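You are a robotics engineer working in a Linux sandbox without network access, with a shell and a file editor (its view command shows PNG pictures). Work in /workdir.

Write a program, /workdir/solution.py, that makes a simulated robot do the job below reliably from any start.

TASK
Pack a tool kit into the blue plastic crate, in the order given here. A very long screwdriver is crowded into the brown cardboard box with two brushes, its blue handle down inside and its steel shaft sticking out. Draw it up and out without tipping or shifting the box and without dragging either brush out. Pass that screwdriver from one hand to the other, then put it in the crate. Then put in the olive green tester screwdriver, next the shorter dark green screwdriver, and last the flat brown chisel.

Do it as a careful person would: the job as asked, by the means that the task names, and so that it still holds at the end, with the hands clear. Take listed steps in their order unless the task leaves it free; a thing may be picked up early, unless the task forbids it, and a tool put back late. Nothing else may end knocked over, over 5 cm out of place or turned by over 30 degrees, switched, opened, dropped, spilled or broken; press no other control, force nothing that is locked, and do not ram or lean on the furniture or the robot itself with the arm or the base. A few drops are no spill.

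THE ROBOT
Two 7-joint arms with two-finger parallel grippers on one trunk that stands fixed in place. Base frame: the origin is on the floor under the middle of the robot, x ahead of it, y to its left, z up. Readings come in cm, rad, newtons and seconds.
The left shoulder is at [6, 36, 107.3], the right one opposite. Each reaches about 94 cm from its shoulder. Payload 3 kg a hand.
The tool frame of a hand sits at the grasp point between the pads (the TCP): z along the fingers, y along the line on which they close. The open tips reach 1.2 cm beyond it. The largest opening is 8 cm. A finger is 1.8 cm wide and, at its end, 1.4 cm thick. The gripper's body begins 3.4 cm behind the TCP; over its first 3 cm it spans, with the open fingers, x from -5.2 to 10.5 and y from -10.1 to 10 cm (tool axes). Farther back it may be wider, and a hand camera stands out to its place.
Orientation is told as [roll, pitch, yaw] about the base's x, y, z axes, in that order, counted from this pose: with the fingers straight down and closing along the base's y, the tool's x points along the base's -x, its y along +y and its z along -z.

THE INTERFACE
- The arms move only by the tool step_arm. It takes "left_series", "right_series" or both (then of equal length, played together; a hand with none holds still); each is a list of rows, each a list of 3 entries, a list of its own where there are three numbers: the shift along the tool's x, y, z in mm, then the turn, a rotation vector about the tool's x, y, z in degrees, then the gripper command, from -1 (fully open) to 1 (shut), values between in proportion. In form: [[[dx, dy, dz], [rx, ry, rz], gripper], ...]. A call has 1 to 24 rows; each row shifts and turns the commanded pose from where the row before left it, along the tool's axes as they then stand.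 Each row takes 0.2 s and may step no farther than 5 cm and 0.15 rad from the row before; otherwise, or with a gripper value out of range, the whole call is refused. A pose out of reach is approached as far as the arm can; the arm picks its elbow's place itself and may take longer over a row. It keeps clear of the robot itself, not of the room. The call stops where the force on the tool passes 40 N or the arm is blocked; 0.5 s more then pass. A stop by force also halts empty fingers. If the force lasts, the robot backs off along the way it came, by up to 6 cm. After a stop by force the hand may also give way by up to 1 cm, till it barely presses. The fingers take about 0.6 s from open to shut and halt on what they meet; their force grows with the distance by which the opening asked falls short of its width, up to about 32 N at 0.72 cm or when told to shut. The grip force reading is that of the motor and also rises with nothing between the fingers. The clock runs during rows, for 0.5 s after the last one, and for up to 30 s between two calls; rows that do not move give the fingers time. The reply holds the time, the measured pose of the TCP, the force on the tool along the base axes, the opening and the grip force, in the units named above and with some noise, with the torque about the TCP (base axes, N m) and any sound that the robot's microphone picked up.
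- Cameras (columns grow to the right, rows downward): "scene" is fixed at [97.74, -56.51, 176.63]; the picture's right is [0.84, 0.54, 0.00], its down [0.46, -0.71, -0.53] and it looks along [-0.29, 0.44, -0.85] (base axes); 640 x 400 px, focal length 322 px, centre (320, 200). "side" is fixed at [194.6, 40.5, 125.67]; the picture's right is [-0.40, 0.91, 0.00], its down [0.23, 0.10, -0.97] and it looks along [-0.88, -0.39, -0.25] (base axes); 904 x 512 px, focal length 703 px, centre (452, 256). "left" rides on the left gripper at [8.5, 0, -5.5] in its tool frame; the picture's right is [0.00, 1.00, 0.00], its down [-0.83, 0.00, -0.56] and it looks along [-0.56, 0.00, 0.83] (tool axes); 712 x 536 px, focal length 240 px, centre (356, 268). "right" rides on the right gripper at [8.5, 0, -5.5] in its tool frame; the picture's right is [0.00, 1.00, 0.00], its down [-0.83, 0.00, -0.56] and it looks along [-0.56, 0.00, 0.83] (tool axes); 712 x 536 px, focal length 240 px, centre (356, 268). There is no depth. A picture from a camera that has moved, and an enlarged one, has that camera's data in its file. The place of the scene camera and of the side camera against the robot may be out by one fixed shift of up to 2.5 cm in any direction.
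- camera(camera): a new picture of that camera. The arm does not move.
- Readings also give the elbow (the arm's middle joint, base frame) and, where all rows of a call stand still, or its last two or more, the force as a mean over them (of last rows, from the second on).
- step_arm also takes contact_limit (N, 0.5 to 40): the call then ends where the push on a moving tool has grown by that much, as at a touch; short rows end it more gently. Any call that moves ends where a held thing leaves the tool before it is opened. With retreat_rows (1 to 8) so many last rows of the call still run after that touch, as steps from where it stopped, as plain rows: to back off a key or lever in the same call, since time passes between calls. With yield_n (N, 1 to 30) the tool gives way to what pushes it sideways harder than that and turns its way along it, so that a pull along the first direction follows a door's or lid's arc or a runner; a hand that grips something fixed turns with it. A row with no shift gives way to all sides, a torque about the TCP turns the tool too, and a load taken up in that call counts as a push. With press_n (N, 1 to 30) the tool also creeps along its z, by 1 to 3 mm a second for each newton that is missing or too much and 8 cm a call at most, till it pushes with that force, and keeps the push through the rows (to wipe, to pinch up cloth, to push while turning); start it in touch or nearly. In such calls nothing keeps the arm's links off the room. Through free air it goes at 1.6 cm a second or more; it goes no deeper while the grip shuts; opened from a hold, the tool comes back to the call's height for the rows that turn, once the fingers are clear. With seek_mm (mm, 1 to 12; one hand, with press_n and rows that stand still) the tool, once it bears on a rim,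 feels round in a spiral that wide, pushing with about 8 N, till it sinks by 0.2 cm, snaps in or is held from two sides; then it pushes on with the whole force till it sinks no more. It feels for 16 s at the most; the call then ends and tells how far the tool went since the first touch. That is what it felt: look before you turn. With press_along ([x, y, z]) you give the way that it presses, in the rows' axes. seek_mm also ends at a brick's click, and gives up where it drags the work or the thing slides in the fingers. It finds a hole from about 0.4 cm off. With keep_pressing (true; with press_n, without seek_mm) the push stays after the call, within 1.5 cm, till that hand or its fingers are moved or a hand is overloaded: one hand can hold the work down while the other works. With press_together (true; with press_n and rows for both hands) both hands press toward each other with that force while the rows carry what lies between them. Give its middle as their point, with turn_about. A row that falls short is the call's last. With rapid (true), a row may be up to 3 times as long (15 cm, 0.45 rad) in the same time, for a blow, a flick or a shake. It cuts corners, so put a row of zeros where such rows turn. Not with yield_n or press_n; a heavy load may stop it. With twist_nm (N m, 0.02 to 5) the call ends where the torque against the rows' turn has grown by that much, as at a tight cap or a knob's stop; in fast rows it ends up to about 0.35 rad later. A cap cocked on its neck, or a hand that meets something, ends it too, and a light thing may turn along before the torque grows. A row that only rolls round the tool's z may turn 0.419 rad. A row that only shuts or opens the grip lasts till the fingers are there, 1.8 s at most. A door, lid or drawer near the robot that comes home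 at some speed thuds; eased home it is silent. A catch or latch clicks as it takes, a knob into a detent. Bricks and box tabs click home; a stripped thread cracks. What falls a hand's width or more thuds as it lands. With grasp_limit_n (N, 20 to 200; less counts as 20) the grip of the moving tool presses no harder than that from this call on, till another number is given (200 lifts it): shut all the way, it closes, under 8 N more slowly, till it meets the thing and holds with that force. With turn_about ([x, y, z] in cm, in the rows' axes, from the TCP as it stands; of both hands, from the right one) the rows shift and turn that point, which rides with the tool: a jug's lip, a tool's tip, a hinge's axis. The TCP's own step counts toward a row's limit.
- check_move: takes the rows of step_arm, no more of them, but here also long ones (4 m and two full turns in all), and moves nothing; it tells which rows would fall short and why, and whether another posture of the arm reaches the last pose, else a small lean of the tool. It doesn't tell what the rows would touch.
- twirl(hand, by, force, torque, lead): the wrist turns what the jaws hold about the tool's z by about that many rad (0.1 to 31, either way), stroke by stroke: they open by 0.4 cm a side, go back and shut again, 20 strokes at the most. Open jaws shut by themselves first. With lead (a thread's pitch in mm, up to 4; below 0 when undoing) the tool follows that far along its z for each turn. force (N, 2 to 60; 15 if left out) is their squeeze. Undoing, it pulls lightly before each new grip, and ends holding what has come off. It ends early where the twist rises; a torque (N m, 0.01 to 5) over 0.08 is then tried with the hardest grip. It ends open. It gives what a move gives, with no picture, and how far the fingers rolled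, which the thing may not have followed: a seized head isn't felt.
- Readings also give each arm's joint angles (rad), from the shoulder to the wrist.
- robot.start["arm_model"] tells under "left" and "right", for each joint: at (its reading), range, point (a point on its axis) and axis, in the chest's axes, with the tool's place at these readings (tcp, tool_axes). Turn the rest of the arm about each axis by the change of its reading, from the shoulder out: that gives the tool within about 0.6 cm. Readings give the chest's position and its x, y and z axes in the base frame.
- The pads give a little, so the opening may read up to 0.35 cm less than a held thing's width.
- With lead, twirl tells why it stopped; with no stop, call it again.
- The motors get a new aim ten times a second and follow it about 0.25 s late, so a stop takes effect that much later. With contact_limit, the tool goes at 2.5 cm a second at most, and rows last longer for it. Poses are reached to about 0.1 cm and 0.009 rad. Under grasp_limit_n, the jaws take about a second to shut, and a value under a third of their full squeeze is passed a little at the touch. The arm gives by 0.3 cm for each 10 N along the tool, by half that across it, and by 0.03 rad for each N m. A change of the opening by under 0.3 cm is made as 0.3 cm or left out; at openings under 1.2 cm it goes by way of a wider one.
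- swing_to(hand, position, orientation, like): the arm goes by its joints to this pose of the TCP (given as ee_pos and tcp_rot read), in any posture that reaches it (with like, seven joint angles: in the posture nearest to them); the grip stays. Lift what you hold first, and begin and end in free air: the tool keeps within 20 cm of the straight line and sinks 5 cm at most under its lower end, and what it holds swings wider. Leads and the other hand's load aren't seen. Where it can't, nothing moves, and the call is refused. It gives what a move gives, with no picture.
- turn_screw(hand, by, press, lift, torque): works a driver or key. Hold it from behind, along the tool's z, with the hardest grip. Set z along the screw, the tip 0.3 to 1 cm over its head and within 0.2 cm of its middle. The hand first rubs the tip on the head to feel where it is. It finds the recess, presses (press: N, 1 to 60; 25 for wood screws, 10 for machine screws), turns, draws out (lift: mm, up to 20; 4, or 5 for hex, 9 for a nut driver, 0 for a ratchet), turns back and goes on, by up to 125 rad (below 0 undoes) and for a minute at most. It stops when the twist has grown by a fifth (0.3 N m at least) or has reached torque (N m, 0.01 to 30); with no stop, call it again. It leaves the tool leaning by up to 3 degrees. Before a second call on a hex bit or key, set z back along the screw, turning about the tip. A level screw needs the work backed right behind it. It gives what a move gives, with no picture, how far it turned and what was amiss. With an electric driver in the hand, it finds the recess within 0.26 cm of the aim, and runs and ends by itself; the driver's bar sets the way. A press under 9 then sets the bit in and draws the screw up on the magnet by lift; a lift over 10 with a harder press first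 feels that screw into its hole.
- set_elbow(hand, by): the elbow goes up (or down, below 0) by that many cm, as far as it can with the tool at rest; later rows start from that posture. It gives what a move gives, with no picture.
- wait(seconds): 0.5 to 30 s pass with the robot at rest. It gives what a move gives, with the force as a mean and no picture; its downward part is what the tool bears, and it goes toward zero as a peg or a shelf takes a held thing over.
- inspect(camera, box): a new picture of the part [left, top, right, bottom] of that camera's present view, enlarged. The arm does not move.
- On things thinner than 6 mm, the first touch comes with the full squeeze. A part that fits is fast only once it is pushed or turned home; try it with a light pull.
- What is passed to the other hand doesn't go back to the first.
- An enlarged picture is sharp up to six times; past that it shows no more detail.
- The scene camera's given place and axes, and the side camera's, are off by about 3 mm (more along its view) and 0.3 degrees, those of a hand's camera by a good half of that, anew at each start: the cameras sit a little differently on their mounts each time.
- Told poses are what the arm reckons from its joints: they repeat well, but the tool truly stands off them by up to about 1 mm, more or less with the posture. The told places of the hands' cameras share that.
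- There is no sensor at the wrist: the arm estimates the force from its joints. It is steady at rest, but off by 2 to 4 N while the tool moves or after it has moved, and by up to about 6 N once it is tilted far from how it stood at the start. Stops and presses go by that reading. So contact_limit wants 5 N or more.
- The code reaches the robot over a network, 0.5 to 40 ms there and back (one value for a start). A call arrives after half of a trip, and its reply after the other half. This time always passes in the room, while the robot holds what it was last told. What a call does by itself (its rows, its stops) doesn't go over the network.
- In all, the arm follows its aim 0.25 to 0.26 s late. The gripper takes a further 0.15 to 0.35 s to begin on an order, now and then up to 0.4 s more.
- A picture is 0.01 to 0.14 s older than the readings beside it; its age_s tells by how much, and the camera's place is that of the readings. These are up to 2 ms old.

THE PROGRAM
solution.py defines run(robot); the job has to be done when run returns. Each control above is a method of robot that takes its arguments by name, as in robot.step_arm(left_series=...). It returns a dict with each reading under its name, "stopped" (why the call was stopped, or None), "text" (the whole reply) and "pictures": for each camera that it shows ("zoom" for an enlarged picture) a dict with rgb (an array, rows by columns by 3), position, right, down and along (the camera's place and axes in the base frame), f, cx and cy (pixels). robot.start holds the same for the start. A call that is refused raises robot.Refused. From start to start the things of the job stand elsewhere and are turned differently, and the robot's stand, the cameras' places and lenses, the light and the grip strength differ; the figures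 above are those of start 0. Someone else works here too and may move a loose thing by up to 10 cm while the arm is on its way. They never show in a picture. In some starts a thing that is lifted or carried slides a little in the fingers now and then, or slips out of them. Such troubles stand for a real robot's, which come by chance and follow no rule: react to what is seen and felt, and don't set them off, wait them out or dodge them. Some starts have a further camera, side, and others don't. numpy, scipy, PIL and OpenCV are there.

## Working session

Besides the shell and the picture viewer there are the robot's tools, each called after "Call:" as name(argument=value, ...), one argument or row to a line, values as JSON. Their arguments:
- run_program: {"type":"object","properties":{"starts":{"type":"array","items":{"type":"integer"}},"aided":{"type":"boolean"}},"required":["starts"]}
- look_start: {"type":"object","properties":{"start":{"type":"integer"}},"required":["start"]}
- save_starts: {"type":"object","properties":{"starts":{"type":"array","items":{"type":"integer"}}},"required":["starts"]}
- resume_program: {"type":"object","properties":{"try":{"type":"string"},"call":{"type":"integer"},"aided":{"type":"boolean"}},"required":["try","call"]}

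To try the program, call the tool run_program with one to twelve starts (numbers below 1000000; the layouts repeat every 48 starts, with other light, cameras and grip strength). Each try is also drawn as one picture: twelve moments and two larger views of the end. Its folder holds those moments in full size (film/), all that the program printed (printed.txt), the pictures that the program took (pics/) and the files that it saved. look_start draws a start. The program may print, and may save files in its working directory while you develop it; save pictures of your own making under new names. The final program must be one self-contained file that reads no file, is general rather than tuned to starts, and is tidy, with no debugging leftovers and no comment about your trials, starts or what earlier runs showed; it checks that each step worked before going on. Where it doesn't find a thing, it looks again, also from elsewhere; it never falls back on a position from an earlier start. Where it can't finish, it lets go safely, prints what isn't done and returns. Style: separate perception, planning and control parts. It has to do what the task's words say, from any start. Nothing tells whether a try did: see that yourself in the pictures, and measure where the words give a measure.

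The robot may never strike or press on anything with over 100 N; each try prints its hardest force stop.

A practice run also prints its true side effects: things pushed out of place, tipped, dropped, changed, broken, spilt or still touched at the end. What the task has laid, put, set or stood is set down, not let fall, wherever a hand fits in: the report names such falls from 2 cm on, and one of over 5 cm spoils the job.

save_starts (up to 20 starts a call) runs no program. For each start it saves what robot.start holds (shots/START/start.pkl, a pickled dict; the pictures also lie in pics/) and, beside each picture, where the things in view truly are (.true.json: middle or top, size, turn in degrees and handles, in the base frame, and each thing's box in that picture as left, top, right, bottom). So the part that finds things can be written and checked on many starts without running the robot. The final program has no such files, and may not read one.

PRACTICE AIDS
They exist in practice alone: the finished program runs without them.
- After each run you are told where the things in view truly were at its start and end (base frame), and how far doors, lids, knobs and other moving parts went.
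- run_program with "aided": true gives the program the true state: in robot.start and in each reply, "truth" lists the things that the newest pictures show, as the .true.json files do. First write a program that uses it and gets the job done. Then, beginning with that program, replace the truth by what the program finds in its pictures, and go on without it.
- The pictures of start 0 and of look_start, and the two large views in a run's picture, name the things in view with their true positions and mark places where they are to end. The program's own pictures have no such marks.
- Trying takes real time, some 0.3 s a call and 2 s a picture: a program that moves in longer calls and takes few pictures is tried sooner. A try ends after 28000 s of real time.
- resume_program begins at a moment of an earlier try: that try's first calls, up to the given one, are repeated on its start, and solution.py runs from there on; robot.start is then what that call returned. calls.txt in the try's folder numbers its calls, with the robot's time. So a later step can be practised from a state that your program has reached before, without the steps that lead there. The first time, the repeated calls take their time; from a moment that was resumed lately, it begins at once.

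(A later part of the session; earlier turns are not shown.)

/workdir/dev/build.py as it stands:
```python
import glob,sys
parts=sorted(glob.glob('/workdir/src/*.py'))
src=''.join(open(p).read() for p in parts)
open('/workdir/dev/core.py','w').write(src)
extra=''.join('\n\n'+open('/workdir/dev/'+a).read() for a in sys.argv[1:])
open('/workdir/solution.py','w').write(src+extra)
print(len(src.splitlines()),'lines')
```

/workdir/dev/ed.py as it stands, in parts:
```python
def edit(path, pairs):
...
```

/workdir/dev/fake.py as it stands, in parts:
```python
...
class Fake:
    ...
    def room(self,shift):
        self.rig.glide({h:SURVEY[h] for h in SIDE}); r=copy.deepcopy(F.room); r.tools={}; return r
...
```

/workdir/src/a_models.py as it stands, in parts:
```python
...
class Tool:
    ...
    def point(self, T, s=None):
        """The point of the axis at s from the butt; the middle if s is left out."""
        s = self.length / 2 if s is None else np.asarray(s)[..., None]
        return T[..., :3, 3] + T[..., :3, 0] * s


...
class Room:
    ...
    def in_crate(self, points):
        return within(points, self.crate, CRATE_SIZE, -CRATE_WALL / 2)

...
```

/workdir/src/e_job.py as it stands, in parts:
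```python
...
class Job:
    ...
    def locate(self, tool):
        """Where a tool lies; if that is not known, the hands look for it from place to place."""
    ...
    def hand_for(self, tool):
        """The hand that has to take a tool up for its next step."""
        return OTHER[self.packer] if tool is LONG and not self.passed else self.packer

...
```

```bash
cd /workdir && cat src/e_job.py
```

```text
# =============================================================================
# The job
# =============================================================================

PARKING = {hand: hand_pose((50, side * 52, 121), -side * 0.5, -0.2) for hand, side in SIDE.items()}
SURVEY = {"left": hand_pose((66, 14, 120), 0, 0.05), "right": hand_pose((66, -26, 120), 0, 0.05)}
SURVEY_CROSS = np.array([(5.5, 0, 0), (0, 4, 0), (-4, 0, 0), (0, -6, 0), (0, 0, 0)])
SURVEY_SHIFTS = np.array([(0, 0, 0), (-3, 6, -2), (-6, -4, 4)])
MOST_STEPS = 30
MOST_REPEATS = 5
MOST_NUDGES = 3
MOST_STRAY = 16.0
AWKWARD = 16.0


class Job:
    """Packs the kit tool by tool; after a setback it looks again and goes on from what it finds."""

    def __init__(self, robot):
        self.rig = Rig(robot)
        self.room = self.planner = self.crate_in_scene = None
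        self.scene, self.overviews = self.rig.first_views["scene"], []
        self.packer = self.packer_grips = self.hold = self.doubted = None
        self.last_seen = {}
        self.survey_shifts = itertools.cycle(SURVEY_SHIFTS)
        self.passed = False
        self.relaid, self.nudges, self.dead_ends, self.packed = set(), Counter(), Counter(), []

    # ---- looking ------------------------------------------------------------

    def survey_from(self, shift):
        views = {hand: [] for hand in SIDE}
        for step in SURVEY_CROSS:
            self.rig.glide({hand: shifted(SURVEY[hand], shift + step) for hand in SIDE})
            self.rig.settle()
            for hand in SIDE:
                views[hand].append(self.rig.look(hand))
        points, colours = zip(*(stereo_cloud(cross[-1], cross[:-1]) for cross in views.values()))
        self.overviews = views["left"][::2] + views["right"][-1:]
        return build_room(np.vstack(points), np.vstack(colours), self.overviews)

    def survey(self):
        """Builds the room's model and notes where the tools lie."""
        rig, earlier = self.rig, self.room
        for shift in itertools.islice(self.survey_shifts, len(SURVEY_SHIFTS)):
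            try:
                self.room = room = self.survey_from(shift)
                break
            except Setback as setback:
                print(f"Survey: {setback}; looking from elsewhere.")
        else:
            raise Halt("the bench with the crate was not found")
        if earlier:
            room.let_go = earlier.let_go
        self.planner = Planner(rig.arms, room, rig.mishaps)
        self.packer = self.packer or ("left" if room.crate[1, 3] > 0 else "right")
        self.crate_in_scene = seek_crate(self.scene, room.crate, 4, rise=2.5)[0]
        views = [rig.look_closely(hand, patch(np.r_[rig.tcp(hand)[:2, 3], room.level], (25, 28))) for hand in SIDE]
        for tool in KIT:
            if tool in self.packed:
                room.tools[tool] = earlier.tools[tool]
            else:
                self.note(tool, sight_tool(views, room, tool, np.array([60, 0, room.level]), np.array([40, 55])))
        room.set_clutter(true_clutter(room))
        if LONG not in room.tools and (LONG not in self.last_seen or self.seen_at_box(LONG)):
            T = self.note(LONG, sight_standing(self.overviews, room, LONG), LEAST_STANDING_SCORE)
            if T is not None:
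                room.set_clutter(room.clutter[LONG.distance(T, room.clutter) > 2.5])

    def seen_at_box(self, tool):
        return tool in self.last_seen and self.room.over_box(self.last_seen[tool], 3)

    def survey_again(self):
        """Builds the room's model anew, from another place."""
        self.crate_moved()
        for hand in SIDE:
            self.travel(hand, SURVEY[hand])
            self.rig.grip(hand, FULL_OPENING)
        self.survey()

    def crate_moved(self):
        """Follows the crate in the scene camera; tells whether it stands elsewhere than it did."""
        view, before = self.rig.look("scene"), self.crate_in_scene
        T = follow_crate(view, self.scene, before)
        if T is None:
            return False
        self.room.move_crate(self.room.crate @ inverse(before) @ T)
        self.scene, self.crate_in_scene = view, T
        print("The crate has been moved.")
        return True

    def note(self, tool, sightings, least_score=LEAST_SCORE):
        """Enters the best sighting of a tool in the room's model, or strikes the tool from it."""
        self.room.tools.pop(tool, None)
        if sightings and sightings[0].score > least_score:
            self.room.tools[tool] = sightings[0].pose
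            self.last_seen[tool] = tool.point(sightings[0].pose)
        return self.room.tools.get(tool)

    def review_packed(self, view):
        """Enters where the packed tools lie now, as far as a view shows them."""
        for tool in self.packed:
            sightings = sight_again(view, self.room, tool, self.room.tools[tool])
            if sightings and sightings[0].score > SURE_SCORE and self.room.in_crate(tool.point(sightings[0].pose)):
                self.note(tool, sightings)

    def look_over(self, target, eyes):
        """A view down on a place, from whichever hand has the better way to it."""
        rig, options = self.rig, []
        for hand in SIDE:
            with suppress(Setback):
                T, price = self.planner.overlook(hand, rig.tcp(hand), target, rig.body(OTHER[hand]), eyes)
                options.append((price, hand, T))
        if not options:
            raise Setback("no hand can look at the place")
        _, hand, T = min(options, key=lambda option: option[0])
        self.travel(hand, T)
        rig.grip(hand, FULL_OPENING)
        view = rig.look_closely(hand, patch(target, (24, 24)))
        eyes.append(view.eye)
        return view

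    def locate(self, tool):
        """Where a tool lies; if that is not known, the hands look for it from place to place."""
        eyes, last_seen = [], self.last_seen.get(tool)
        if tool is LONG and tool not in self.room.tools and self.seen_at_box(tool):
            self.survey_again()
        for target in self.planner.search_places(last_seen):
            if tool in self.room.tools:
                break
            with suppress(Setback):
                view = self.look_over(target, eyes)
                self.review_packed(view)
                self.note(tool, sight_tool([view], self.room, tool, target, 28))
        if tool not in self.room.tools:
            self.survey_again()
        elif last_seen is None:
            self.room.set_clutter(true_clutter(self.room))
        if tool not in self.room.tools:
            raise Halt(f"the {tool.name} was not found")
        return self.room.tools[tool]

    def watch(self, tcp):
        """Takes the free hand to where it sees the held tool from the side, with its hand at tcp."""
        rig, hand = self.rig, self.hold.hand
        watcher, bodies = OTHER[hand], np.vstack([rig.body(hand), rig.arms[hand].body(tcp)])
        self.travel(watcher, self.planner.side_view(rig.tcp(watcher), self.hold, tcp, bodies))

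    def review_grip(self):
        """Has the free hand's camera measure how the held tool sits, if need be from a better
        place; tells whether that has changed."""
        rig, hold = self.rig, self.hold
        tcp = rig.tcp(hold.hand)
        ends, margin = carry(tcp, hold.ends()), 3 + 0.2 * hold.lever
        for again in (False, True):
            if again:
                self.watch(tcp)
            view = rig.look_closely(OTHER[hold.hand], corners(ends.min(0) - margin, ends.max(0) + margin))
            sighting = sight_held(view, hold, tcp)
            self.check_hold()
            if sighting.score > SURE_SCORE and sighting.shown > 0.2:
                self.hold = Hold(hold.hand, hold.tool, inverse(tcp) @ sighting.pose)
                break
        return np.linalg.norm(self.hold.ends() - hold.ends(), axis=1).max() > 1.2

    # ---- moving -------------------------------------------------------------

    def holds(self, hand):
        return self.hold is not None and self.hold.hand == hand

    def check_hold(self):
        """Makes sure that the fingers still hold the tool."""
        hold = self.hold
        if hold and self.rig.opening(hold.hand) < 0.5 * min(hold.least_width, hold.tool.grips[-1][2]):
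            place = hold.tool.point(self.rig.tcp(hold.hand) @ hold.grip, hold.tool.balance)
            self.last_seen[hold.tool] = self.room.let_go[hold.tool] = place
            self.hold = None
            raise Setback(f"the {hold.tool.name} slipped out of the {hold.hand} hand")

    def route(self, hand, goal):
        rig, other = self.rig, self.rig.body(OTHER[hand])
        if self.holds(OTHER[hand]):
            other = np.vstack([other, self.hold.balls(rig.tcp(OTHER[hand]))])
        opening = max(rig.opening(hand), rig.asked[hand])
        return self.planner.route(hand, rig.tcp(hand), goal, opening, self.hold if self.holds(hand) else None, other)

    def follow(self, hand, route):
        for T in route:
            self.rig.glide({hand: T}, 0.8 if self.holds(hand) else 1.0)
            self.check_hold()
            if self.rig.stray(hand) > MOST_STRAY:
                raise Setback(f"the {hand} elbow has strayed")
            self.rig.lift_elbow(hand)

    def travel(self, hand, goal):
        """Takes a hand to a goal by a clear route; the other hand makes way if it has to."""
        if np.sum(gap(self.rig.tcp(hand), goal)) > 0.05:
            try:
                route = self.route(hand, goal)
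            except Setback:
                self.park(OTHER[hand])
                route = self.route(hand, goal)
            self.follow(hand, route)

    def park(self, hand):
        """Takes an empty hand out of the way."""
        if not self.holds(hand) and gap(self.rig.tcp(hand), PARKING[hand])[0] > 2:
            self.follow(hand, self.route(hand, PARKING[hand]))

    # ---- the steps ----------------------------------------------------------

    def hand_for(self, tool):
        """The hand that has to take a tool up for its next step."""
        return OTHER[self.packer] if tool is LONG and not self.passed else self.packer

    def purpose(self, tool):
        """What a tool is taken up for: the bounds of that step's parameters, and its cost for a hold."""
        planner = self.planner
        if self.hand_for(tool) == self.packer:
            return planner.stow_bounds(tool), planner.stow_cost
        self.packer_grips = grips = planner.stowing_grips(self.packer, tool)
        return planner.MEETING_BOUNDS, lambda hold, p: planner.meeting_cost(hold, grips, p)

    def choose_plan(self, tool, T):
        """The way to take a tool, for its next step or for laying it nearer;
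        if there is none, the way to push it out into the open."""
        planner, hand = self.planner, self.hand_for(tool)
        if T[2, 0] > 0.5:
            return planner.draw(hand, tool, T, *self.purpose(tool))
        best, price = None, np.inf
        with suppress(Setback):
            best, price = planner.pick(hand, tool, T, *self.purpose(tool))
        if price < 5:
            return best
        price -= planner.stowing_grips(self.packer, tool)[1].min()
        helpers = (hand,) if tool is LONG and self.passed else SIDE
        for helper in () if best and tool in self.relaid else helpers:
            with suppress(Setback):
                pick, cost = planner.relay(helper, tool, T, hand)
                if cost < price:
                    best, price = pick, cost
        spent = self.nudges[tool] >= MOST_NUDGES
        if best and price > AWKWARD and not spent:
            with suppress(Setback):
                return planner.nudge(helpers, tool, T)
        if not best and spent and self.room.in_crate(tool.point(T)):
            raise Setback(f"pushing does not free the {tool.name}")
        return best or planner.nudge(helpers, tool, T)

    def last_look(self, hand, tool, T):
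        """Makes sure that a tool still lies at T, by the fingers; a second look at the same place overrules it."""
        view = self.rig.look(hand)
        there = fit_lying(view, view.clear, self.room, tool, T)
        overruled = self.doubted is not None and gap(self.doubted, T)[0] < 1.0
        self.doubted = None
        if there.shown > 0.15 and there.edges < LEAST_EDGES and not overruled:
            self.doubted = T
            raise Setback(f"the {tool.name} no longer lies by the fingers")

    def approach(self, plan, expected):
        """Brings the fingers down to a tool and tells how it lies and how much higher the bench was felt;
        or None if a close look shows that the plan no longer suits it."""
        rig, room, hand, tool = self.rig, self.room, plan.hand, plan.tool
        self.park(OTHER[hand])
        rig.asked[hand] = float(plan.opening)
        self.travel(hand, backed(plan.aim(expected, room.floor(tool.point(expected))), STAND_OFF))
        T = self.note(tool, sight_again(rig.look(hand), room, tool, expected))
        if T is None:
            raise Setback(f"the {tool.name} is not where it was seen")
        if tool.flat and T[:3, 0] @ expected[:3, 0] < 0:
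            T = T @ pose(spin(EZ, np.pi), tool.length * EX)
        T = self.planner.adapt(plan, expected, T)
        if T is None:
            return None
        aim = plan.aim(T, room.floor(tool.point(T)))
        rig.glide({hand: backed(aim, STAND_OFF - 2)})
        error = rig.touch_down(hand, shifted(aim, -SKIM * EZ))
        if error is not None:
            rig.glide({hand: shifted(rig.tcp(hand), SKIM * EZ)})
        self.last_look(hand, tool, shifted(T, (error or 0.0) * EZ))
        return T, error or 0.0

    def take_up(self, pick, T, error):
        """Shuts the fingers on the tool that lies between them and lifts it."""
        rig, room, hand, tool = self.rig, self.room, pick.hand, pick.tool
        hold = pick.grasp(T, room.floor(tool.point(T)))[1]
        rig.pinch(hold, 0.5 + 4 * abs(pick.way[3]))
        self.hold = hold
        del room.tools[tool]
        room.relevel(error)
        rig.creep(hand, shifted(rig.tcp(hand), self.planner.lift(tool, T) * EZ))
        if pick.relay:
            self.lay_nearer()

    def push(self, nudge, T):
        """Pushes the tool that lies by the finger; where it ends up has to be seen."""
        rig, hand = self.rig, nudge.hand
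        del self.room.tools[nudge.tool]
        self.nudges[nudge.tool] += 1
        rig.creep(hand, shifted(rig.tcp(hand), nudge.stroke(T, self.room.level)[2] + SKIM * EZ), np.inf)
        rig.creep(hand, backed(rig.tcp(hand), STAND_OFF))

    def draw_out(self, draw, expected):
        """Takes the tool that stands in the box by its shaft, frees it from the rim and draws it up
        along its length, bit by bit; if the box or a brush comes along, it lets the tool down again."""
        rig, room, hand, tool = self.rig, self.room, draw.hand, draw.tool
        height = self.planner.drawing_height()
        self.park(OTHER[hand])
        rig.asked[hand] = draw.opening
        self.travel(hand, backed(draw.stages(expected, height)[0][0], STAND_OFF))
        sighting = fit_standing([rig.look(hand), *self.overviews], room, tool, expected)
        T = self.note(tool, [sighting], LEAST_STANDING_SCORE)
        if T is None:
            raise Setback(f"the {tool.name} is not where it was seen")
        (aim, freed, drawn), hold = draw.stages(T, height)
        rig.creep(hand, aim, 0.6)
        rig.pinch(hold, 0.45)
        self.hold, before = hold, rig.look("scene")
        del room.tools[tool]
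        rim = carry(room.box, np.vstack(rectangle_sides(*BOX_SIZE[:2], 0)) @ np.eye(2, 3) + BOX_SIZE * EZ)
        watched = np.vstack([rim, room.box_contents()])
        for place in np.linspace(freed, drawn, 4):
            if not rig.creep(hand, place, np.inf) or not unchanged(rig.look("scene"), before, watched):
                rig.mishaps.append(freed)
                rig.creep(hand, freed, np.inf)
                rig.creep(hand, aim, np.inf)
                rig.grip(hand, draw.opening)
                self.hold = None
                rig.creep(hand, backed(rig.tcp(hand), STAND_OFF))
                raise Setback(f"the {tool.name} caught on the box or on a brush")

    def make_room(self, tool, T):
        """If a packed tool keeps the hand from a fallen one and can itself be taken,
        has it and those after it laid anew; tells whether it does."""
        for k, other in reversed(list(enumerate(self.packed))):
            place = self.room.tools.pop(other)
            freed = self.planner.awkwardness([self.packer], tool, T) < AWKWARD
            self.room.tools[other] = place
            if freed and self.planner.awkwardness([self.packer], other, place) < AWKWARD:
                print(f"The {other.name} has to make room for the {tool.name}.")
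                del self.packed[k:]
                return True
        return False

    def leave(self, tool):
        print(f"The {tool.name} is left as it lies in the crate; no hand fits in to set it down again.")
        self.packed.append(tool)

    def lies_in_place(self, tool):
        """Whether a tool lies in the crate with no step left to do before that."""
        return not self.hold and self.hand_for(tool) == self.packer and self.room.in_crate(tool.point(self.locate(tool)))

    def fetch(self, tool):
        """Takes a tool up, or pushes it to where it can be taken."""
        expected = self.locate(tool)
        try:
            plan = self.choose_plan(tool, expected)
        except Setback:
            self.dead_ends[tool] += 1
            if self.dead_ends[tool] > 1 and self.lies_in_place(tool):
                if self.dead_ends[tool] > 2 or not self.make_room(tool, expected):
                    self.leave(tool)
                return
            del self.room.tools[tool]
            if self.dead_ends[tool] == 2:
                self.survey_again()
            raise
        if isinstance(plan, Draw):
            return self.draw_out(plan, expected)
        reached = self.approach(plan, expected)
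        if reached and isinstance(plan, Pick):
            self.take_up(plan, *reached)
        elif reached:
            self.push(plan, reached[0])

    def hand_over(self):
        """Passes the held tool to the other hand."""
        rig, planned = self.rig, self.hold
        giver, taker = planned.hand, OTHER[planned.hand]
        giving, taking, taken = self.planner.meet(planned, self.packer_grips, rig.tcp(giver))
        opening = float(taken.width + 3.5)
        if separation(rig.body(taker), place_balls(giving, HAND)) < 15:
            self.park(taker)
        self.travel(giver, giving)
        rig.asked[taker] = opening
        self.travel(taker, backed(taking, STAND_OFF))
        self.review_grip()
        aim = rig.tcp(giver) @ self.hold.grip @ inverse(giving @ planned.grip) @ taking
        if gap(aim, taking)[0] > 4:
            return
        self.travel(taker, backed(aim, STAND_OFF - 2))
        rig.creep(taker, aim, 0.6)
        self.check_hold()
        try:
            rig.pinch(taken, 0.45)
        except Setback:
            rig.creep(taker, backed(aim, STAND_OFF))
            raise
        self.hold, self.passed = taken, True
        rig.grip(giver, planned.width + 3.5)
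        rig.creep(giver, backed(rig.tcp(giver), STAND_OFF))
        self.check_hold()

    def release(self, rise):
        """Lets go of the tool, which rests on something, and rises; tells where it should now lie."""
        rig, hand, tool = self.rig, self.hold.hand, self.hold.tool
        self.check_hold()
        T = rig.tcp(hand) @ self.hold.grip
        rig.grip(hand, self.hold.width + RELEASE_GAP)
        self.hold = None
        self.last_seen[tool] = self.room.let_go[tool] = middle = tool.point(T)
        self.room.tools[tool] = tool.lying_at(middle, heading(T), self.room.floor(middle))
        rig.creep(hand, shifted(rig.tcp(hand), rise * EZ))
        return self.room.tools[tool]

    def set_down(self, berth):
        """Lowers the held tool to its berth and lets go; tells where it should now lie."""
        rig, hand = self.rig, self.hold.hand
        if berth.gap > 0.3:
            rig.creep(hand, berth.tcp, 1.0)
        elif rig.touch_down(hand, shifted(berth.tcp, -berth.gap * EZ), 1.2) is not None:
            rig.glide({hand: shifted(rig.tcp(hand), (SKIM + abs(berth.tcp[2, 1]) * RELEASE_GAP / 2) * EZ)})
        return self.release(berth.rise)

    def lay_nearer(self):
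        """Lays the held tool on the open bench, where the hand that needs it can take it well."""
        hand, tool = self.hold.hand, self.hold.tool
        berth = self.planner.rest(self.hold, self.rig.tcp(hand), self.hand_for(tool))
        self.travel(hand, shifted(berth.tcp, berth.rise * EZ))
        self.relaid.add(tool)
        self.set_down(berth)

    def stow(self):
        """Lays the held tool in the crate and makes sure that it lies there."""
        rig, room, hand, tool = self.rig, self.room, self.hold.hand, self.hold.tool
        self.crate_moved()
        try:
            berth = self.planner.stow(self.hold, rig.tcp(hand))
        except Setback:
            return self.lay_nearer()
        entry = shifted(berth.tcp, berth.rise * EZ)
        if tool is LONG:
            self.watch(entry)
        self.travel(hand, entry)
        if self.crate_moved() or (tool is LONG and self.review_grip()):
            return
        expected = self.set_down(berth)
        view = rig.look(hand)
        self.note(tool, sight_again(view, room, tool, expected))
        if self.crate_moved():
            room.tools.pop(tool, None)
        else:
            self.review_packed(view)
        if room.in_crate(tool.point(self.locate(tool))):
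            print(f"The {tool.name} is in the crate.")
            self.packed.append(tool)

    def untangle(self, hand):
        """Brings an arm whose elbow has strayed back to its usual posture, stretched out high over the bench."""
        rig = self.rig
        self.park(OTHER[hand])
        high = rig.tcp(hand)
        high[2, 3] = max(high[2, 3], self.room.level + 40)
        rig.creep(hand, high, np.inf)
        rig.unwind(hand)
        rig.glide({hand: hand_pose((72, SIDE[hand] * 26, high[2, 3]), coordinates(rig.tcp(hand))[5])})
        rig.lift_elbow(hand)
        rig.resume_posture(hand)

    def recover(self):
        """After a setback, draws the empty hands back from whatever they are near."""
        if self.hold:
            with suppress(Setback):
                self.rig.grip(self.hold.hand, 0)
                self.check_hold()
        for hand in SIDE:
            T = self.rig.tcp(hand)
            if not self.holds(hand) and T[2, 3] < self.room.level + 6:
                with suppress(Setback):
                    self.rig.grip(hand, max(self.rig.opening(hand), self.rig.asked[hand]))
                    self.rig.creep(hand, shifted(T, 6 * EZ) if self.room.in_crate(T[:3, 3]) else backed(T, 8))
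            if self.rig.stray(hand) > MOST_STRAY:
                with suppress(Setback):
                    self.untangle(hand)

    def advance(self, tool):
        """Takes the next step with a tool."""
        if self.hold is None:
            self.fetch(tool)
        elif self.hold.hand != self.hand_for(tool):
            self.lay_nearer()
        elif self.hold.hand == self.packer:
            self.stow()
        else:
            self.hand_over()

    def pack(self, tool):
        """Takes steps with a tool till it has been seen to lie in the crate, or an earlier one has to make room."""
        setbacks, before = Counter(), len(self.packed)
        for _ in range(MOST_STEPS):
            try:
                self.advance(tool)
            except Setback as setback:
                print(f"Setback: {setback}.")
                setbacks[str(setback)] += 1
                self.recover()
            if len(self.packed) != before:
                return
            if max(setbacks.values(), default=0) > MOST_REPEATS:
                break
        if not self.lies_in_place(tool):
            raise Halt(f"the {tool.name} could not be packed")
        self.leave(tool)

    def lower_here(self):
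        """Sets the held tool down on whatever is under it."""
        hand, tcp = self.hold.hand, self.rig.tcp(self.hold.hand)
        height = self.planner.headroom(np.vstack([self.hold.balls(tcp), self.rig.body(hand)]))
        self.rig.touch_down(hand, shifted(tcp, -height * EZ), np.inf)
        self.rig.glide({hand: shifted(self.rig.tcp(hand), 3 * SKIM * EZ)})
        self.release(2 * LIFT)

    def finish(self):
        """Sets down what is still held and takes the hands out of the way."""
        for way in (self.lay_nearer, self.lower_here):
            if self.hold:
                with suppress(Setback):
                    way()
        for hand in (*SIDE, *SIDE):
            with suppress(Setback):
                self.park(hand)


def run(robot):
    job = Job(robot)
    try:
        job.survey()
        while len(job.packed) < len(KIT):
            job.pack(KIT[len(job.packed)])
    except (Halt, Setback) as reason:
        print(f"Stopped: {reason}.")
        print("Not packed: " + ", ".join(tool.name for tool in KIT if tool not in job.packed) + ".")
    if job.planner:
        job.finish()
```

```bash
cd /workdir && cat src/a_models.py
```

```text
"""Packs a tool kit into the blue crate with two arms.

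Parts: geometry and models, perception, planning, control, and the job itself.
Lengths are in cm, angles in rad, poses are 4x4 matrices in the base frame.
"""
import itertools
from collections import Counter, defaultdict
from contextlib import suppress
from dataclasses import astuple, dataclass, replace

import cv2
import numpy as np
from scipy import ndimage, spatial
from scipy.sparse import csgraph
from scipy.spatial.transform import Rotation

# =============================================================================
# Geometry and models
# =============================================================================

EX, EY, EZ = np.eye(3)
FINGERS_DOWN = np.diag([-1.0, 1.0, -1.0])
OTHER = {"left": "right", "right": "left"}
SIDE = {"left": 1.0, "right": -1.0}

CRATE_SIZE = np.array([40.0, 30.0, 17.0])
CRATE_WALL = 1.9
CRATE_FLOOR = 1.2
BOX_SIZE = np.array([17.0, 13.0, 15.0])
BOX_WALL = 0.5

FULL_OPENING = 8.0
TIP_REACH = 1.2
PAD_HALF_WIDTH = 0.9
PAD_THICKNESS = 1.4
CAMERA_PLACE = np.array([8.5, 0.0, -5.5])
CAMERA_AIM = np.array([-0.56, 0.0, 0.83])


class Setback(Exception):
    """A step did not work; the job may look again and retry it."""


class Halt(Exception):
    """The job cannot go on."""


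def dot(a, b):
    return np.einsum("...k,...k->...", a, b)[..., None]


def unit(v):
    return v / np.maximum(np.sqrt(dot(v, v)), 1e-9)


def wrap(angle):
    return (angle + np.pi) % (2 * np.pi) - np.pi


def spin(axis, angle=1.0):
    """Rotation matrices about an axis, or from rotation vectors."""
    vec = np.asarray(axis, float) * np.asarray(angle, float)[..., None]
    return Rotation.from_rotvec(vec.reshape(-1, 3)).as_matrix().reshape(vec.shape + (3,))


def pose(rot=np.eye(3), pos=(0.0, 0.0, 0.0)):
    rot, pos = np.asarray(rot, float), np.asarray(pos, float)
    out = np.zeros(np.broadcast_shapes(rot.shape[:-2], pos.shape[:-1]) + (4, 4))
    out[..., :3, :3], out[..., :3, 3], out[..., 3, 3] = rot, pos, 1.0
    return out


def shifted(T, by):
    return pose(T[..., :3, :3], T[..., :3, 3] + by)


def inverse(T):
    return np.linalg.inv(T)


def carry(T, points):
    """Points (m, 3) of the frame(s) T, told in the outer frame."""
    return points @ np.swapaxes(T[..., :3, :3], -1, -2) + T[..., None, :3, 3]


def heading(T):
    return np.arctan2(T[..., 1, 0], T[..., 0, 0])


def gap(A, B):
    """Distance and angle between two poses."""
    turn = Rotation.from_matrix(A[:3, :3].T @ B[:3, :3]).magnitude()
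    return np.linalg.norm(A[:3, 3] - B[:3, 3]), turn


def hand_pose(pos, yaw=0.0, pitch=0.0):
    return pose(spin(EZ, yaw) @ spin(EY, pitch) @ FINGERS_DOWN, pos)


def coordinates(T):
    """A hand's pose as position, tilt (two numbers) and yaw; paths are straight in these."""
    tilt = unit(np.cross(-EZ, T[:3, 2])) * np.arccos(np.clip(-T[2, 2], -1, 1))
    return np.r_[T[:3, 3], tilt[:2], heading(spin(-tilt) @ T[:3, :3] @ FINGERS_DOWN)]


def from_coordinates(c):
    return pose(spin(c[..., [3, 4, 5]] * (1, 1, 0)) @ spin(EZ, c[..., 5]) @ FINGERS_DOWN, c[..., :3])


def leg_size(a, b):
    """The distance and, at most, the angle between two sets of coordinates."""
    step = b - a
    turn = np.linalg.norm(step[..., 3:5], axis=-1) + np.abs(step[..., 5])
    return np.stack([np.linalg.norm(step[..., :3], axis=-1), turn], -1)


def combinations(*axes):
    """Every combination of the values, as one flat array for each axis."""
    return [g.ravel() for g in np.meshgrid(*axes, indexing="ij")]


def corners(low, high):
    return np.array(list(itertools.product(*zip(low, high))), float)


def chain(a, b, radius, step=None):
    """Balls (x, y, z, radius) that fill a rod from a to b."""
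    a, b = np.asarray(a, float), np.asarray(b, float)
    count = int(np.ceil(np.linalg.norm(b - a) / (step or max(radius, 0.8)))) + 1
    return np.c_[np.linspace(a, b, count), np.full(count, radius)]


def finger_balls():
    """The shut fingers, in the tool frame."""
    balls = []
    for side, x in itertools.product((-1, 1), (-0.3, 0.3)):
        balls.append(chain((x, side * 0.7, 0.5), (x, side * 0.7, -0.6), 0.7, 1.1))
        balls.append(chain((x, side * 1.4, -1.5), (x, side * 1.9, -3.0), 0.8, 1.6))
    return np.vstack(balls)


def palm_balls():
    """The gripper's body, its camera and the flange, in the tool frame."""
    balls = [chain((0, -8, z), (0, 8, z), 2.3) for z in (-5.8, -8.2, -10.6)]
    balls += [chain((0, -4, z), (0, 4, z), 3.1) for z in (-6.7, -9.0)]
    for x in (-1.0, 1.0):
        balls.append(chain((x, -9, -4.6), (x, 9, -4.6), 1.2, 1.5))
        for y in (-1.0, 1.0):
            balls.append(chain((x, 9.1 * y, -6.0), (x, 9.1 * y, -11.7), 1.2, 1.5))
        balls.append(chain((-4.2, x, -5.3), (-4.2, x, -7.6), 1.05))
    balls.append(chain((8.7, 0, -5.8), (8.8, 0, -6.4), 2.0))
    balls.append(chain((7.0, 0, -7.2), (3.0, 0, -9.2), 0.9, 1.5))
    balls.append(chain((0, -6.8, -13), (0, 6.8, -13), 2.7))
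    balls.append(chain((0, 0, -13.2), (0, 0, -24), 4.7, 2.7))
    return np.vstack(balls)


FINGERS = len(finger_balls())
HAND = np.vstack([finger_balls(), palm_balls()])


def hand_balls(opening):
    """The fingers, then the palm, in the tool frame."""
    spread = np.zeros(HAND.shape)
    spread[:FINGERS, 1] = np.sign(HAND[:FINGERS, 1]) / 2
    return HAND + spread * np.asarray(opening)[..., None, None]


def place_balls(T, balls):
    """Balls (m, 4) of the frame(s) T, told in the outer frame."""
    mapping = np.zeros(T.shape[:-2] + (5, 4))
    mapping[..., [0, 1, 2, 4], :3], mapping[..., 3, 3] = np.swapaxes(T[..., :3, :], -1, -2), 1.0
    return np.concatenate([balls, np.ones_like(balls[..., :1])], -1) @ mapping


def fingertip_depth(rot, opening):
    """How far the fingertips reach below the TCP when the hand is turned by rot."""
    x, y, z = np.moveaxis(rot[..., 2, :], -1, 0)
    return PAD_HALF_WIDTH * np.abs(x) + (opening / 2 + PAD_THICKNESS) * np.abs(y) - TIP_REACH * z


class Arm:
    """The posture that an arm takes, with its elbow up, for poses of its hand."""
    FOLDED = 34.0
    ELBOW = -4

    def __init__(self, hand, model, chest):
        points = carry(chest, np.array(model["point"]))
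        axes = np.array(model["axis"]) @ chest[:3, :3].T
        tcp = chest @ pose(np.array(model["tool_axes"]).T, model["tcp"])
        self.inward = SIDE[hand]
        self.shoulder, elbow, wrist = points[[1, 3, 4]]
        self.upper, self.fore = np.linalg.norm([elbow - self.shoulder, wrist - elbow], axis=1)
        self.crank = np.arccos(abs(unit(wrist - elbow) @ axes[4]))
        x, y, z = (wrist - tcp[:3, 3]) @ tcp[:3, :3]
        self.back, self.aside = -z, np.hypot(x, y)
        low, high = model["range"][6]
        way = np.sign(axes[6] @ tcp[:3, 2])
        self.roll_middle = np.arctan2(y, x) - way * ((low + high) / 2 - model["at"][6])
        self.roll_range = (high - low) / 2

    def posture(self, T):
        """The balls of the arm, and how far it is from the limits of reach, roll and wrist (cm)."""
        z = T[..., :3, 2]
        neck = T[..., :3, 3] - z * self.back
        forearm = line = unit(neck - self.shoulder)
        flex = np.inf
        for _ in range(4):
            lead = forearm + 0.1 * line
            offset = unit(z * dot(lead, z) - lead)
            wrist = neck + offset * self.aside
            span = np.linalg.norm(wrist - self.shoulder, axis=-1, keepdims=True)
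            line = (wrist - self.shoulder) / span
            up = unit(EZ - line * line[..., 2:])
            bend = np.arccos(np.clip((self.fore ** 2 + span ** 2 - self.upper ** 2) / (2 * self.fore * span), -1, 1))
            forearm = line * np.cos(bend + self.crank) - up * np.sin(bend + self.crank)
            flex = np.minimum(flex, dot(np.cross(z, forearm), np.cross(line, up)))
        elbow = wrist - self.fore * (line * np.cos(bend) - up * np.sin(bend))
        hinge = np.cross(offset, z)
        bulge = hinge * self.inward
        roll = np.arctan2(dot(offset, T[..., :3, 1]), dot(offset, T[..., :3, 0]))
        limits = np.concatenate([np.minimum(2 * (self.upper + self.fore - span), (span - self.FOLDED) / 4),
                                 10 * (self.roll_range - np.abs(wrap(roll - self.roll_middle))) - 1.5,
                                 10 * flex - 2.3], -1)
        rods = ((neck, wrist, 4.8, 4), (wrist - bulge * 0.8, wrist + bulge * 8, 4.9, 5),
                (wrist + bulge * 8 - forearm * 4, wrist + bulge * 5 - forearm * 18, 4.7, 4),
                (wrist - forearm * 20, wrist - forearm * 34, 6.2, 4), (elbow, self.shoulder, 9.0, 4))
        centres = np.concatenate([np.linspace(a, np.broadcast_to(b, a.shape), n, axis=-2) for a, b, _, n in rods], -2)
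        radii = np.concatenate([np.full(n, radius) for _, _, radius, n in rods])
        return np.concatenate([centres, np.broadcast_to(radii[:, None], centres.shape[:-1] + (1,))], -1), limits

    def body(self, T, opening=FULL_OPENING):
        """The balls of the hand and the arm."""
        return np.concatenate([place_balls(T, hand_balls(opening)), self.posture(T)[0]], -2)


@dataclass(frozen=True)
class Tool:
    """A tool of the kit. Its frame sits on its axis at the butt, x toward the tip."""
    name: str
    colour: str
    profile: tuple      # (distance from the butt, half width)
    handle: float       # length of the coloured part
    lying: float        # height of the butt's axis when the tool lies
    slope: float        # dip of the axis toward the tip when it lies
    balance: float      # distance of the centre of mass from the butt
    grips: tuple        # stretches (from, to, width) at which it may be held
    edgewise: tuple = ()    # the profile that a flat tool shows when it stands on its edge

    @property
    def flat(self):
        return bool(self.edgewise)

    @property
    def length(self):
        return self.profile[-1][0]

    def on_edge(self):
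        """The shapes that a flat tool shows from above if it has fallen on its edge, either way round."""
        turned = tuple((self.length - s, radius) for s, radius in reversed(self.edgewise))
        return [replace(self, profile=p, lying=self.radius(0)) for p in (self.edgewise, turned) if p]

    def radius(self, s):
        return np.interp(s, *zip(*self.profile))

    def grip_near(self, s):
        """The nearest place to s at which the tool may be held, and its width there."""
        start, end, width = np.array(self.grips).T
        stretch = np.searchsorted((end[:-1] + start[1:]) / 2, s)
        return np.clip(s, start[stretch], end[stretch]), width[stretch]

    def imbalance(self, s):
        """A cost for holding the tool at s; far from its centre of mass it sags between the fingers."""
        lever = np.abs(s - self.balance)
        return 4 * (lever / self.length) ** 2 + (lever / 9) ** 4

    def pushed(self, T, point, push):
        """The pose of the lying tool once a point of it has been pushed; it pivots where it rubs most."""
        arm = point - self.point(T, 0.7 * self.balance)
        turn = np.cross(arm, push)[..., 2] / ((0.42 * self.handle) ** 2 + dot(arm, arm)[..., 0])
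        return pose(spin(EZ, np.arctan(turn)), point + push) @ pose(T[:3, :3], T[:3, 3] - point)

    def distance(self, T, points):
        """Signed distance of points to the tool at the pose T."""
        x, y, z = local_axes(points, T)
        s = np.clip(x, 0, self.length)
        return np.sqrt((x - s) ** 2 + y * y + z * z) - self.radius(s)

    def balls(self):
        s = np.linspace(0, self.length, int(self.length / 0.9))
        r = np.full_like(s, self.lying) if self.flat else self.radius(s)
        s = np.clip(s, r, self.length - r)
        offsets = (-1, 1) if self.flat else (0,)
        return np.vstack([np.c_[s, k * (self.radius(s) - r), 0 * s, r] for k in offsets])

    def lying_at(self, middle, yaw, level):
        """The pose of the tool lying on a level with its middle over (x, y)."""
        rot = spin(EZ, yaw) @ spin(EY, self.slope)
        butt = np.asarray(middle)[..., :2] - rot[..., :2, 0] * self.length / 2
        return pose(rot, np.concatenate([butt, np.full_like(butt[..., :1], level + self.lying)], -1))

    def point(self, T, s=None):
        """The point of the axis at s from the butt; the middle if s is left out."""
        s = self.length / 2 if s is None else np.asarray(s)[..., None]
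        return T[..., :3, 3] + T[..., :3, 0] * s


LONG = Tool("long screwdriver", "blue",
            ((0, 1.05), (0.5, 1.52), (1.3, 1.52), (2.0, 1.15), (6.8, 1.55), (7.9, 1.05),
             (8.9, 1.2), (9.4, 0.95), (9.8, 0.7), (9.9, 0.33), (36.8, 0.33)),
            9.4, 1.65, 0.035, 11.0, ((2.4, 5.9, 2.9), (12.0, 28.0, 0.65)))
TESTER = Tool("tester screwdriver", "olive",
              ((0, 0.42), (0.3, 0.68), (4.6, 0.7), (5.2, 0.46), (5.9, 0.56), (6.4, 0.3),
               (6.5, 0.18), (11.8, 0.18)), 6.4, 0.71, 0.0, 4.0, ((1.5, 4.2, 1.35),))
SHORT = Tool("short screwdriver", "green",
             ((0, 0.45), (0.3, 0.72), (4.0, 0.76), (4.6, 0.5), (5.2, 0.62), (5.6, 0.35),
              (5.7, 0.17), (10.2, 0.17)), 5.6, 0.76, 0.0, 3.3, ((1.4, 3.6, 1.45),))
CHISEL = Tool("chisel", "brown", ((0, 1.05), (10.2, 1.05)), 10.2, 0.55, 0.0, 5.1,
              ((3.0, 7.2, 2.15),), ((0, 0.5), (7.3, 0.52), (10.2, 0.1)))
KIT = (LONG, TESTER, SHORT, CHISEL)


@dataclass
class Hold:
    """A tool in a hand; grip is the tool's pose in the hand's frame."""
    hand: str
    tool: Tool
    grip: np.ndarray

    @property
    def place(self):
        """How far from the butt the fingers hold the tool."""
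        return -dot(self.grip[..., :3, 3], self.grip[..., :3, 0])[..., 0]

    @property
    def width(self):
        return self.tool.grip_near(self.place)[1]

    @property
    def least_width(self):
        """The width between the fingers if a flat tool stood on its edge."""
        return min(self.width, 2 * self.tool.lying)

    @property
    def lever(self):
        """How far the tool's farther end is from the fingers."""
        return np.maximum(self.place, self.tool.length - self.place)

    def balls(self, tcp, swing=0.0):
        """The tool's balls, swollen by what a swing about the fingers would sweep."""
        balls = place_balls(tcp @ self.grip, self.tool.balls())
        if swing:
            balls[..., 3] += swing * np.linalg.norm(balls[..., :3] - tcp[..., None, :3, 3], axis=-1)
        return balls

    def ends(self):
        return self.tool.point(self.grip, [0, self.tool.length])


def local_axes(points, T):
    """The x, y and z of points in the frame T."""
    local = T[:3, :3].T @ points.reshape(-1, 3).T - (T[:3, 3] @ T[:3, :3])[:, None]
    return local.astype(np.float32).reshape((3,) + points.shape[:-1])


def corner_distance(a, b):
    """Signed distance to the region in which two signed distances are both negative."""
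    return np.sqrt(np.maximum(a, 0) ** 2 + np.maximum(b, 0) ** 2) + np.minimum(np.maximum(a, b), 0)


def block_distance(points, T, size, wall=np.inf):
    """Signed distance to a block that stands on the origin of T, or to its four walls."""
    x, y, z = local_axes(points, T)
    x, y = np.abs(x) - float(size[0] / 2), np.abs(y) - float(size[1] / 2)
    return corner_distance(np.maximum(corner_distance(x, y), -np.maximum(x, y) - wall), z - float(size[2]))


def within(points, T, size, margin=0.0):
    """Whether points lie over the footprint of a block."""
    x, y, _ = local_axes(points, T)
    return (np.abs(x) < size[0] / 2 + margin) & (np.abs(y) < size[1] / 2 + margin)


class Room:
    """What is known of the bench and of the things on it."""
    CELL = 0.6

    def __init__(self, level, outline, crate, box, clutter):
        self.level, self.outline, self.crate, self.box = level, outline, crate, box
        self.tools = {}     # the poses of the tools that lie about
        self.let_go = {}    # where each tool last left a hand
        self.origin = np.array([*outline.min(0) - 5, level])
        self.set_clutter(clutter)

    def set_clutter(self, points):
        """Enters the points that fill all other things, and works out the distances to them."""
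        shape = np.ceil(np.array([*np.ptp(self.outline, axis=0) + 10, 50]) / self.CELL).astype(int)
        free = np.ones(shape, bool)
        cells = np.round((points - self.origin) / self.CELL).astype(int)
        free[tuple(cells[((cells > 0) & (cells < shape - 1)).all(1)].T)] = False
        self.clutter, self.field = points, np.full(shape, 99, np.float32)
        if not free.all():
            self.field[:] = ndimage.distance_transform_edt(free, self.CELL)

    def clutter_distance(self, points):
        cells = (local_axes(points, pose(pos=self.origin)) / self.CELL + 0.5).astype(int)
        return self.field.take(np.ravel_multi_index(cells, self.field.shape, mode="clip"))

    def distance(self, points):
        """Distance to the crate's walls, the box and the clutter."""
        out = np.minimum(self.clutter_distance(points), block_distance(points, self.crate, CRATE_SIZE, CRATE_WALL))
        if self.box is not None:
            out = np.minimum(out, block_distance(points, self.box, BOX_SIZE))
        return out

    def leeway(self, points, inside):
        """Distance to what hems in a thing that lies in the crate, or outside it; all beyond the wall is solid."""
        if inside:
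            return -block_distance(points, self.crate, CRATE_SIZE - 2 * CRATE_WALL * (EX + EY))
        return np.minimum(self.distance(points), block_distance(points, self.crate, CRATE_SIZE))

    def over_box(self, points, margin=0.0):
        return self.box is not None and within(points, self.box, BOX_SIZE, margin)

    def box_contents(self):
        """Points of the things that stick out of the box."""
        return self.clutter[self.over_box(self.clutter, 8) & (self.clutter[:, 2] > self.level + BOX_SIZE[2])]

    def relevel(self, by):
        """Raises the bench with all that is on it."""
        self.level += by
        self.origin[2] += by
        for T in (self.crate, self.box, *self.tools.values()):
            if T is not None:
                T[2, 3] += by

    def move_crate(self, T):
        """Puts the crate at a new pose, with the tools that are in it."""
        for tool, lying in self.tools.items():
            if self.in_crate(tool.point(lying)):
                self.tools[tool] = T @ inverse(self.crate) @ lying
        self.crate = T

    def tool_distance(self, points, but):
        """Distance to the tools that lie about, all but one."""
        out = np.full(points.shape[:-1], 99.0)
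        for tool, T in self.tools.items():
            if tool is not but:
                out = np.minimum(out, tool.distance(T, points))
        return out

    def in_crate(self, points):
        return within(points, self.crate, CRATE_SIZE, -CRATE_WALL / 2)

    def floor(self, points):
        """Height of the surface under the points."""
        return self.level + CRATE_FLOOR * self.in_crate(points)

    def inland(self, points):
        """How far the points lie inside the bench's edge."""
        edges = unit(np.roll(self.outline, -1, 0) - self.outline)
        normals = np.c_[-edges[:, 1], edges[:, 0]]
        return (points[..., :2] @ normals.T - (self.outline * normals).sum(1)).min(-1)
```

```bash
cd /workdir && cat > /tmp/e1.py <<'EOF'
from ed import edit
edit('e_job.py', [("""        return not self.hold and self.hand_for(tool) == self.packer and self.room.in_crate(tool.point(self.locate(tool)))
""", """        if self.hold or self.hand_for(tool) != self.packer:
            return False
        return self.room.in_crate(tool.point(self.locate(tool)))
""")])
EOF
cat dev/ed.py; dev/py /tmp/e1.py; python3 dev/build.py x_log.py; awk 'length>120 {print FILENAME": "FNR": "length}' src/*.py; time dev/py dev/fake.py 5 41 2>&1 | tail -30
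```

```text
def edit(path, pairs):
    path='/workdir/src/'+path
    s=open(path).read()
    for p in pairs:
        if len(p)==2:
            assert s.count(p[0])==1,(path,p[0],s.count(p[0])); s=s.replace(p[0],p[1])
        else:
            assert s.count(p[0])==1,(path,p[0],s.count(p[0]))
            a=s.index(p[0]); b=s.index(p[1],a) if p[1] else len(s); s=s[:a]+p[2]+s[b:]
    open(path,'w').write(s)
2537 lines
  5 ok   falls 1.3 1.1 1.5 1.5 hand 0.7 arm 0.9 load 1.2 other 2.6 reach 1.3 shoves 0 grasps 7 t288 cpu41
 41 ok   falls 0.4 0.3 0.2 0.4 hand 1.7 arm 1.5 load 2.3 other 2.7 reach 2.2 shoves 0 grasps 5 t235 cpu13
real	0m55.652s
user	0m54.953s
sys	0m0.604s
```

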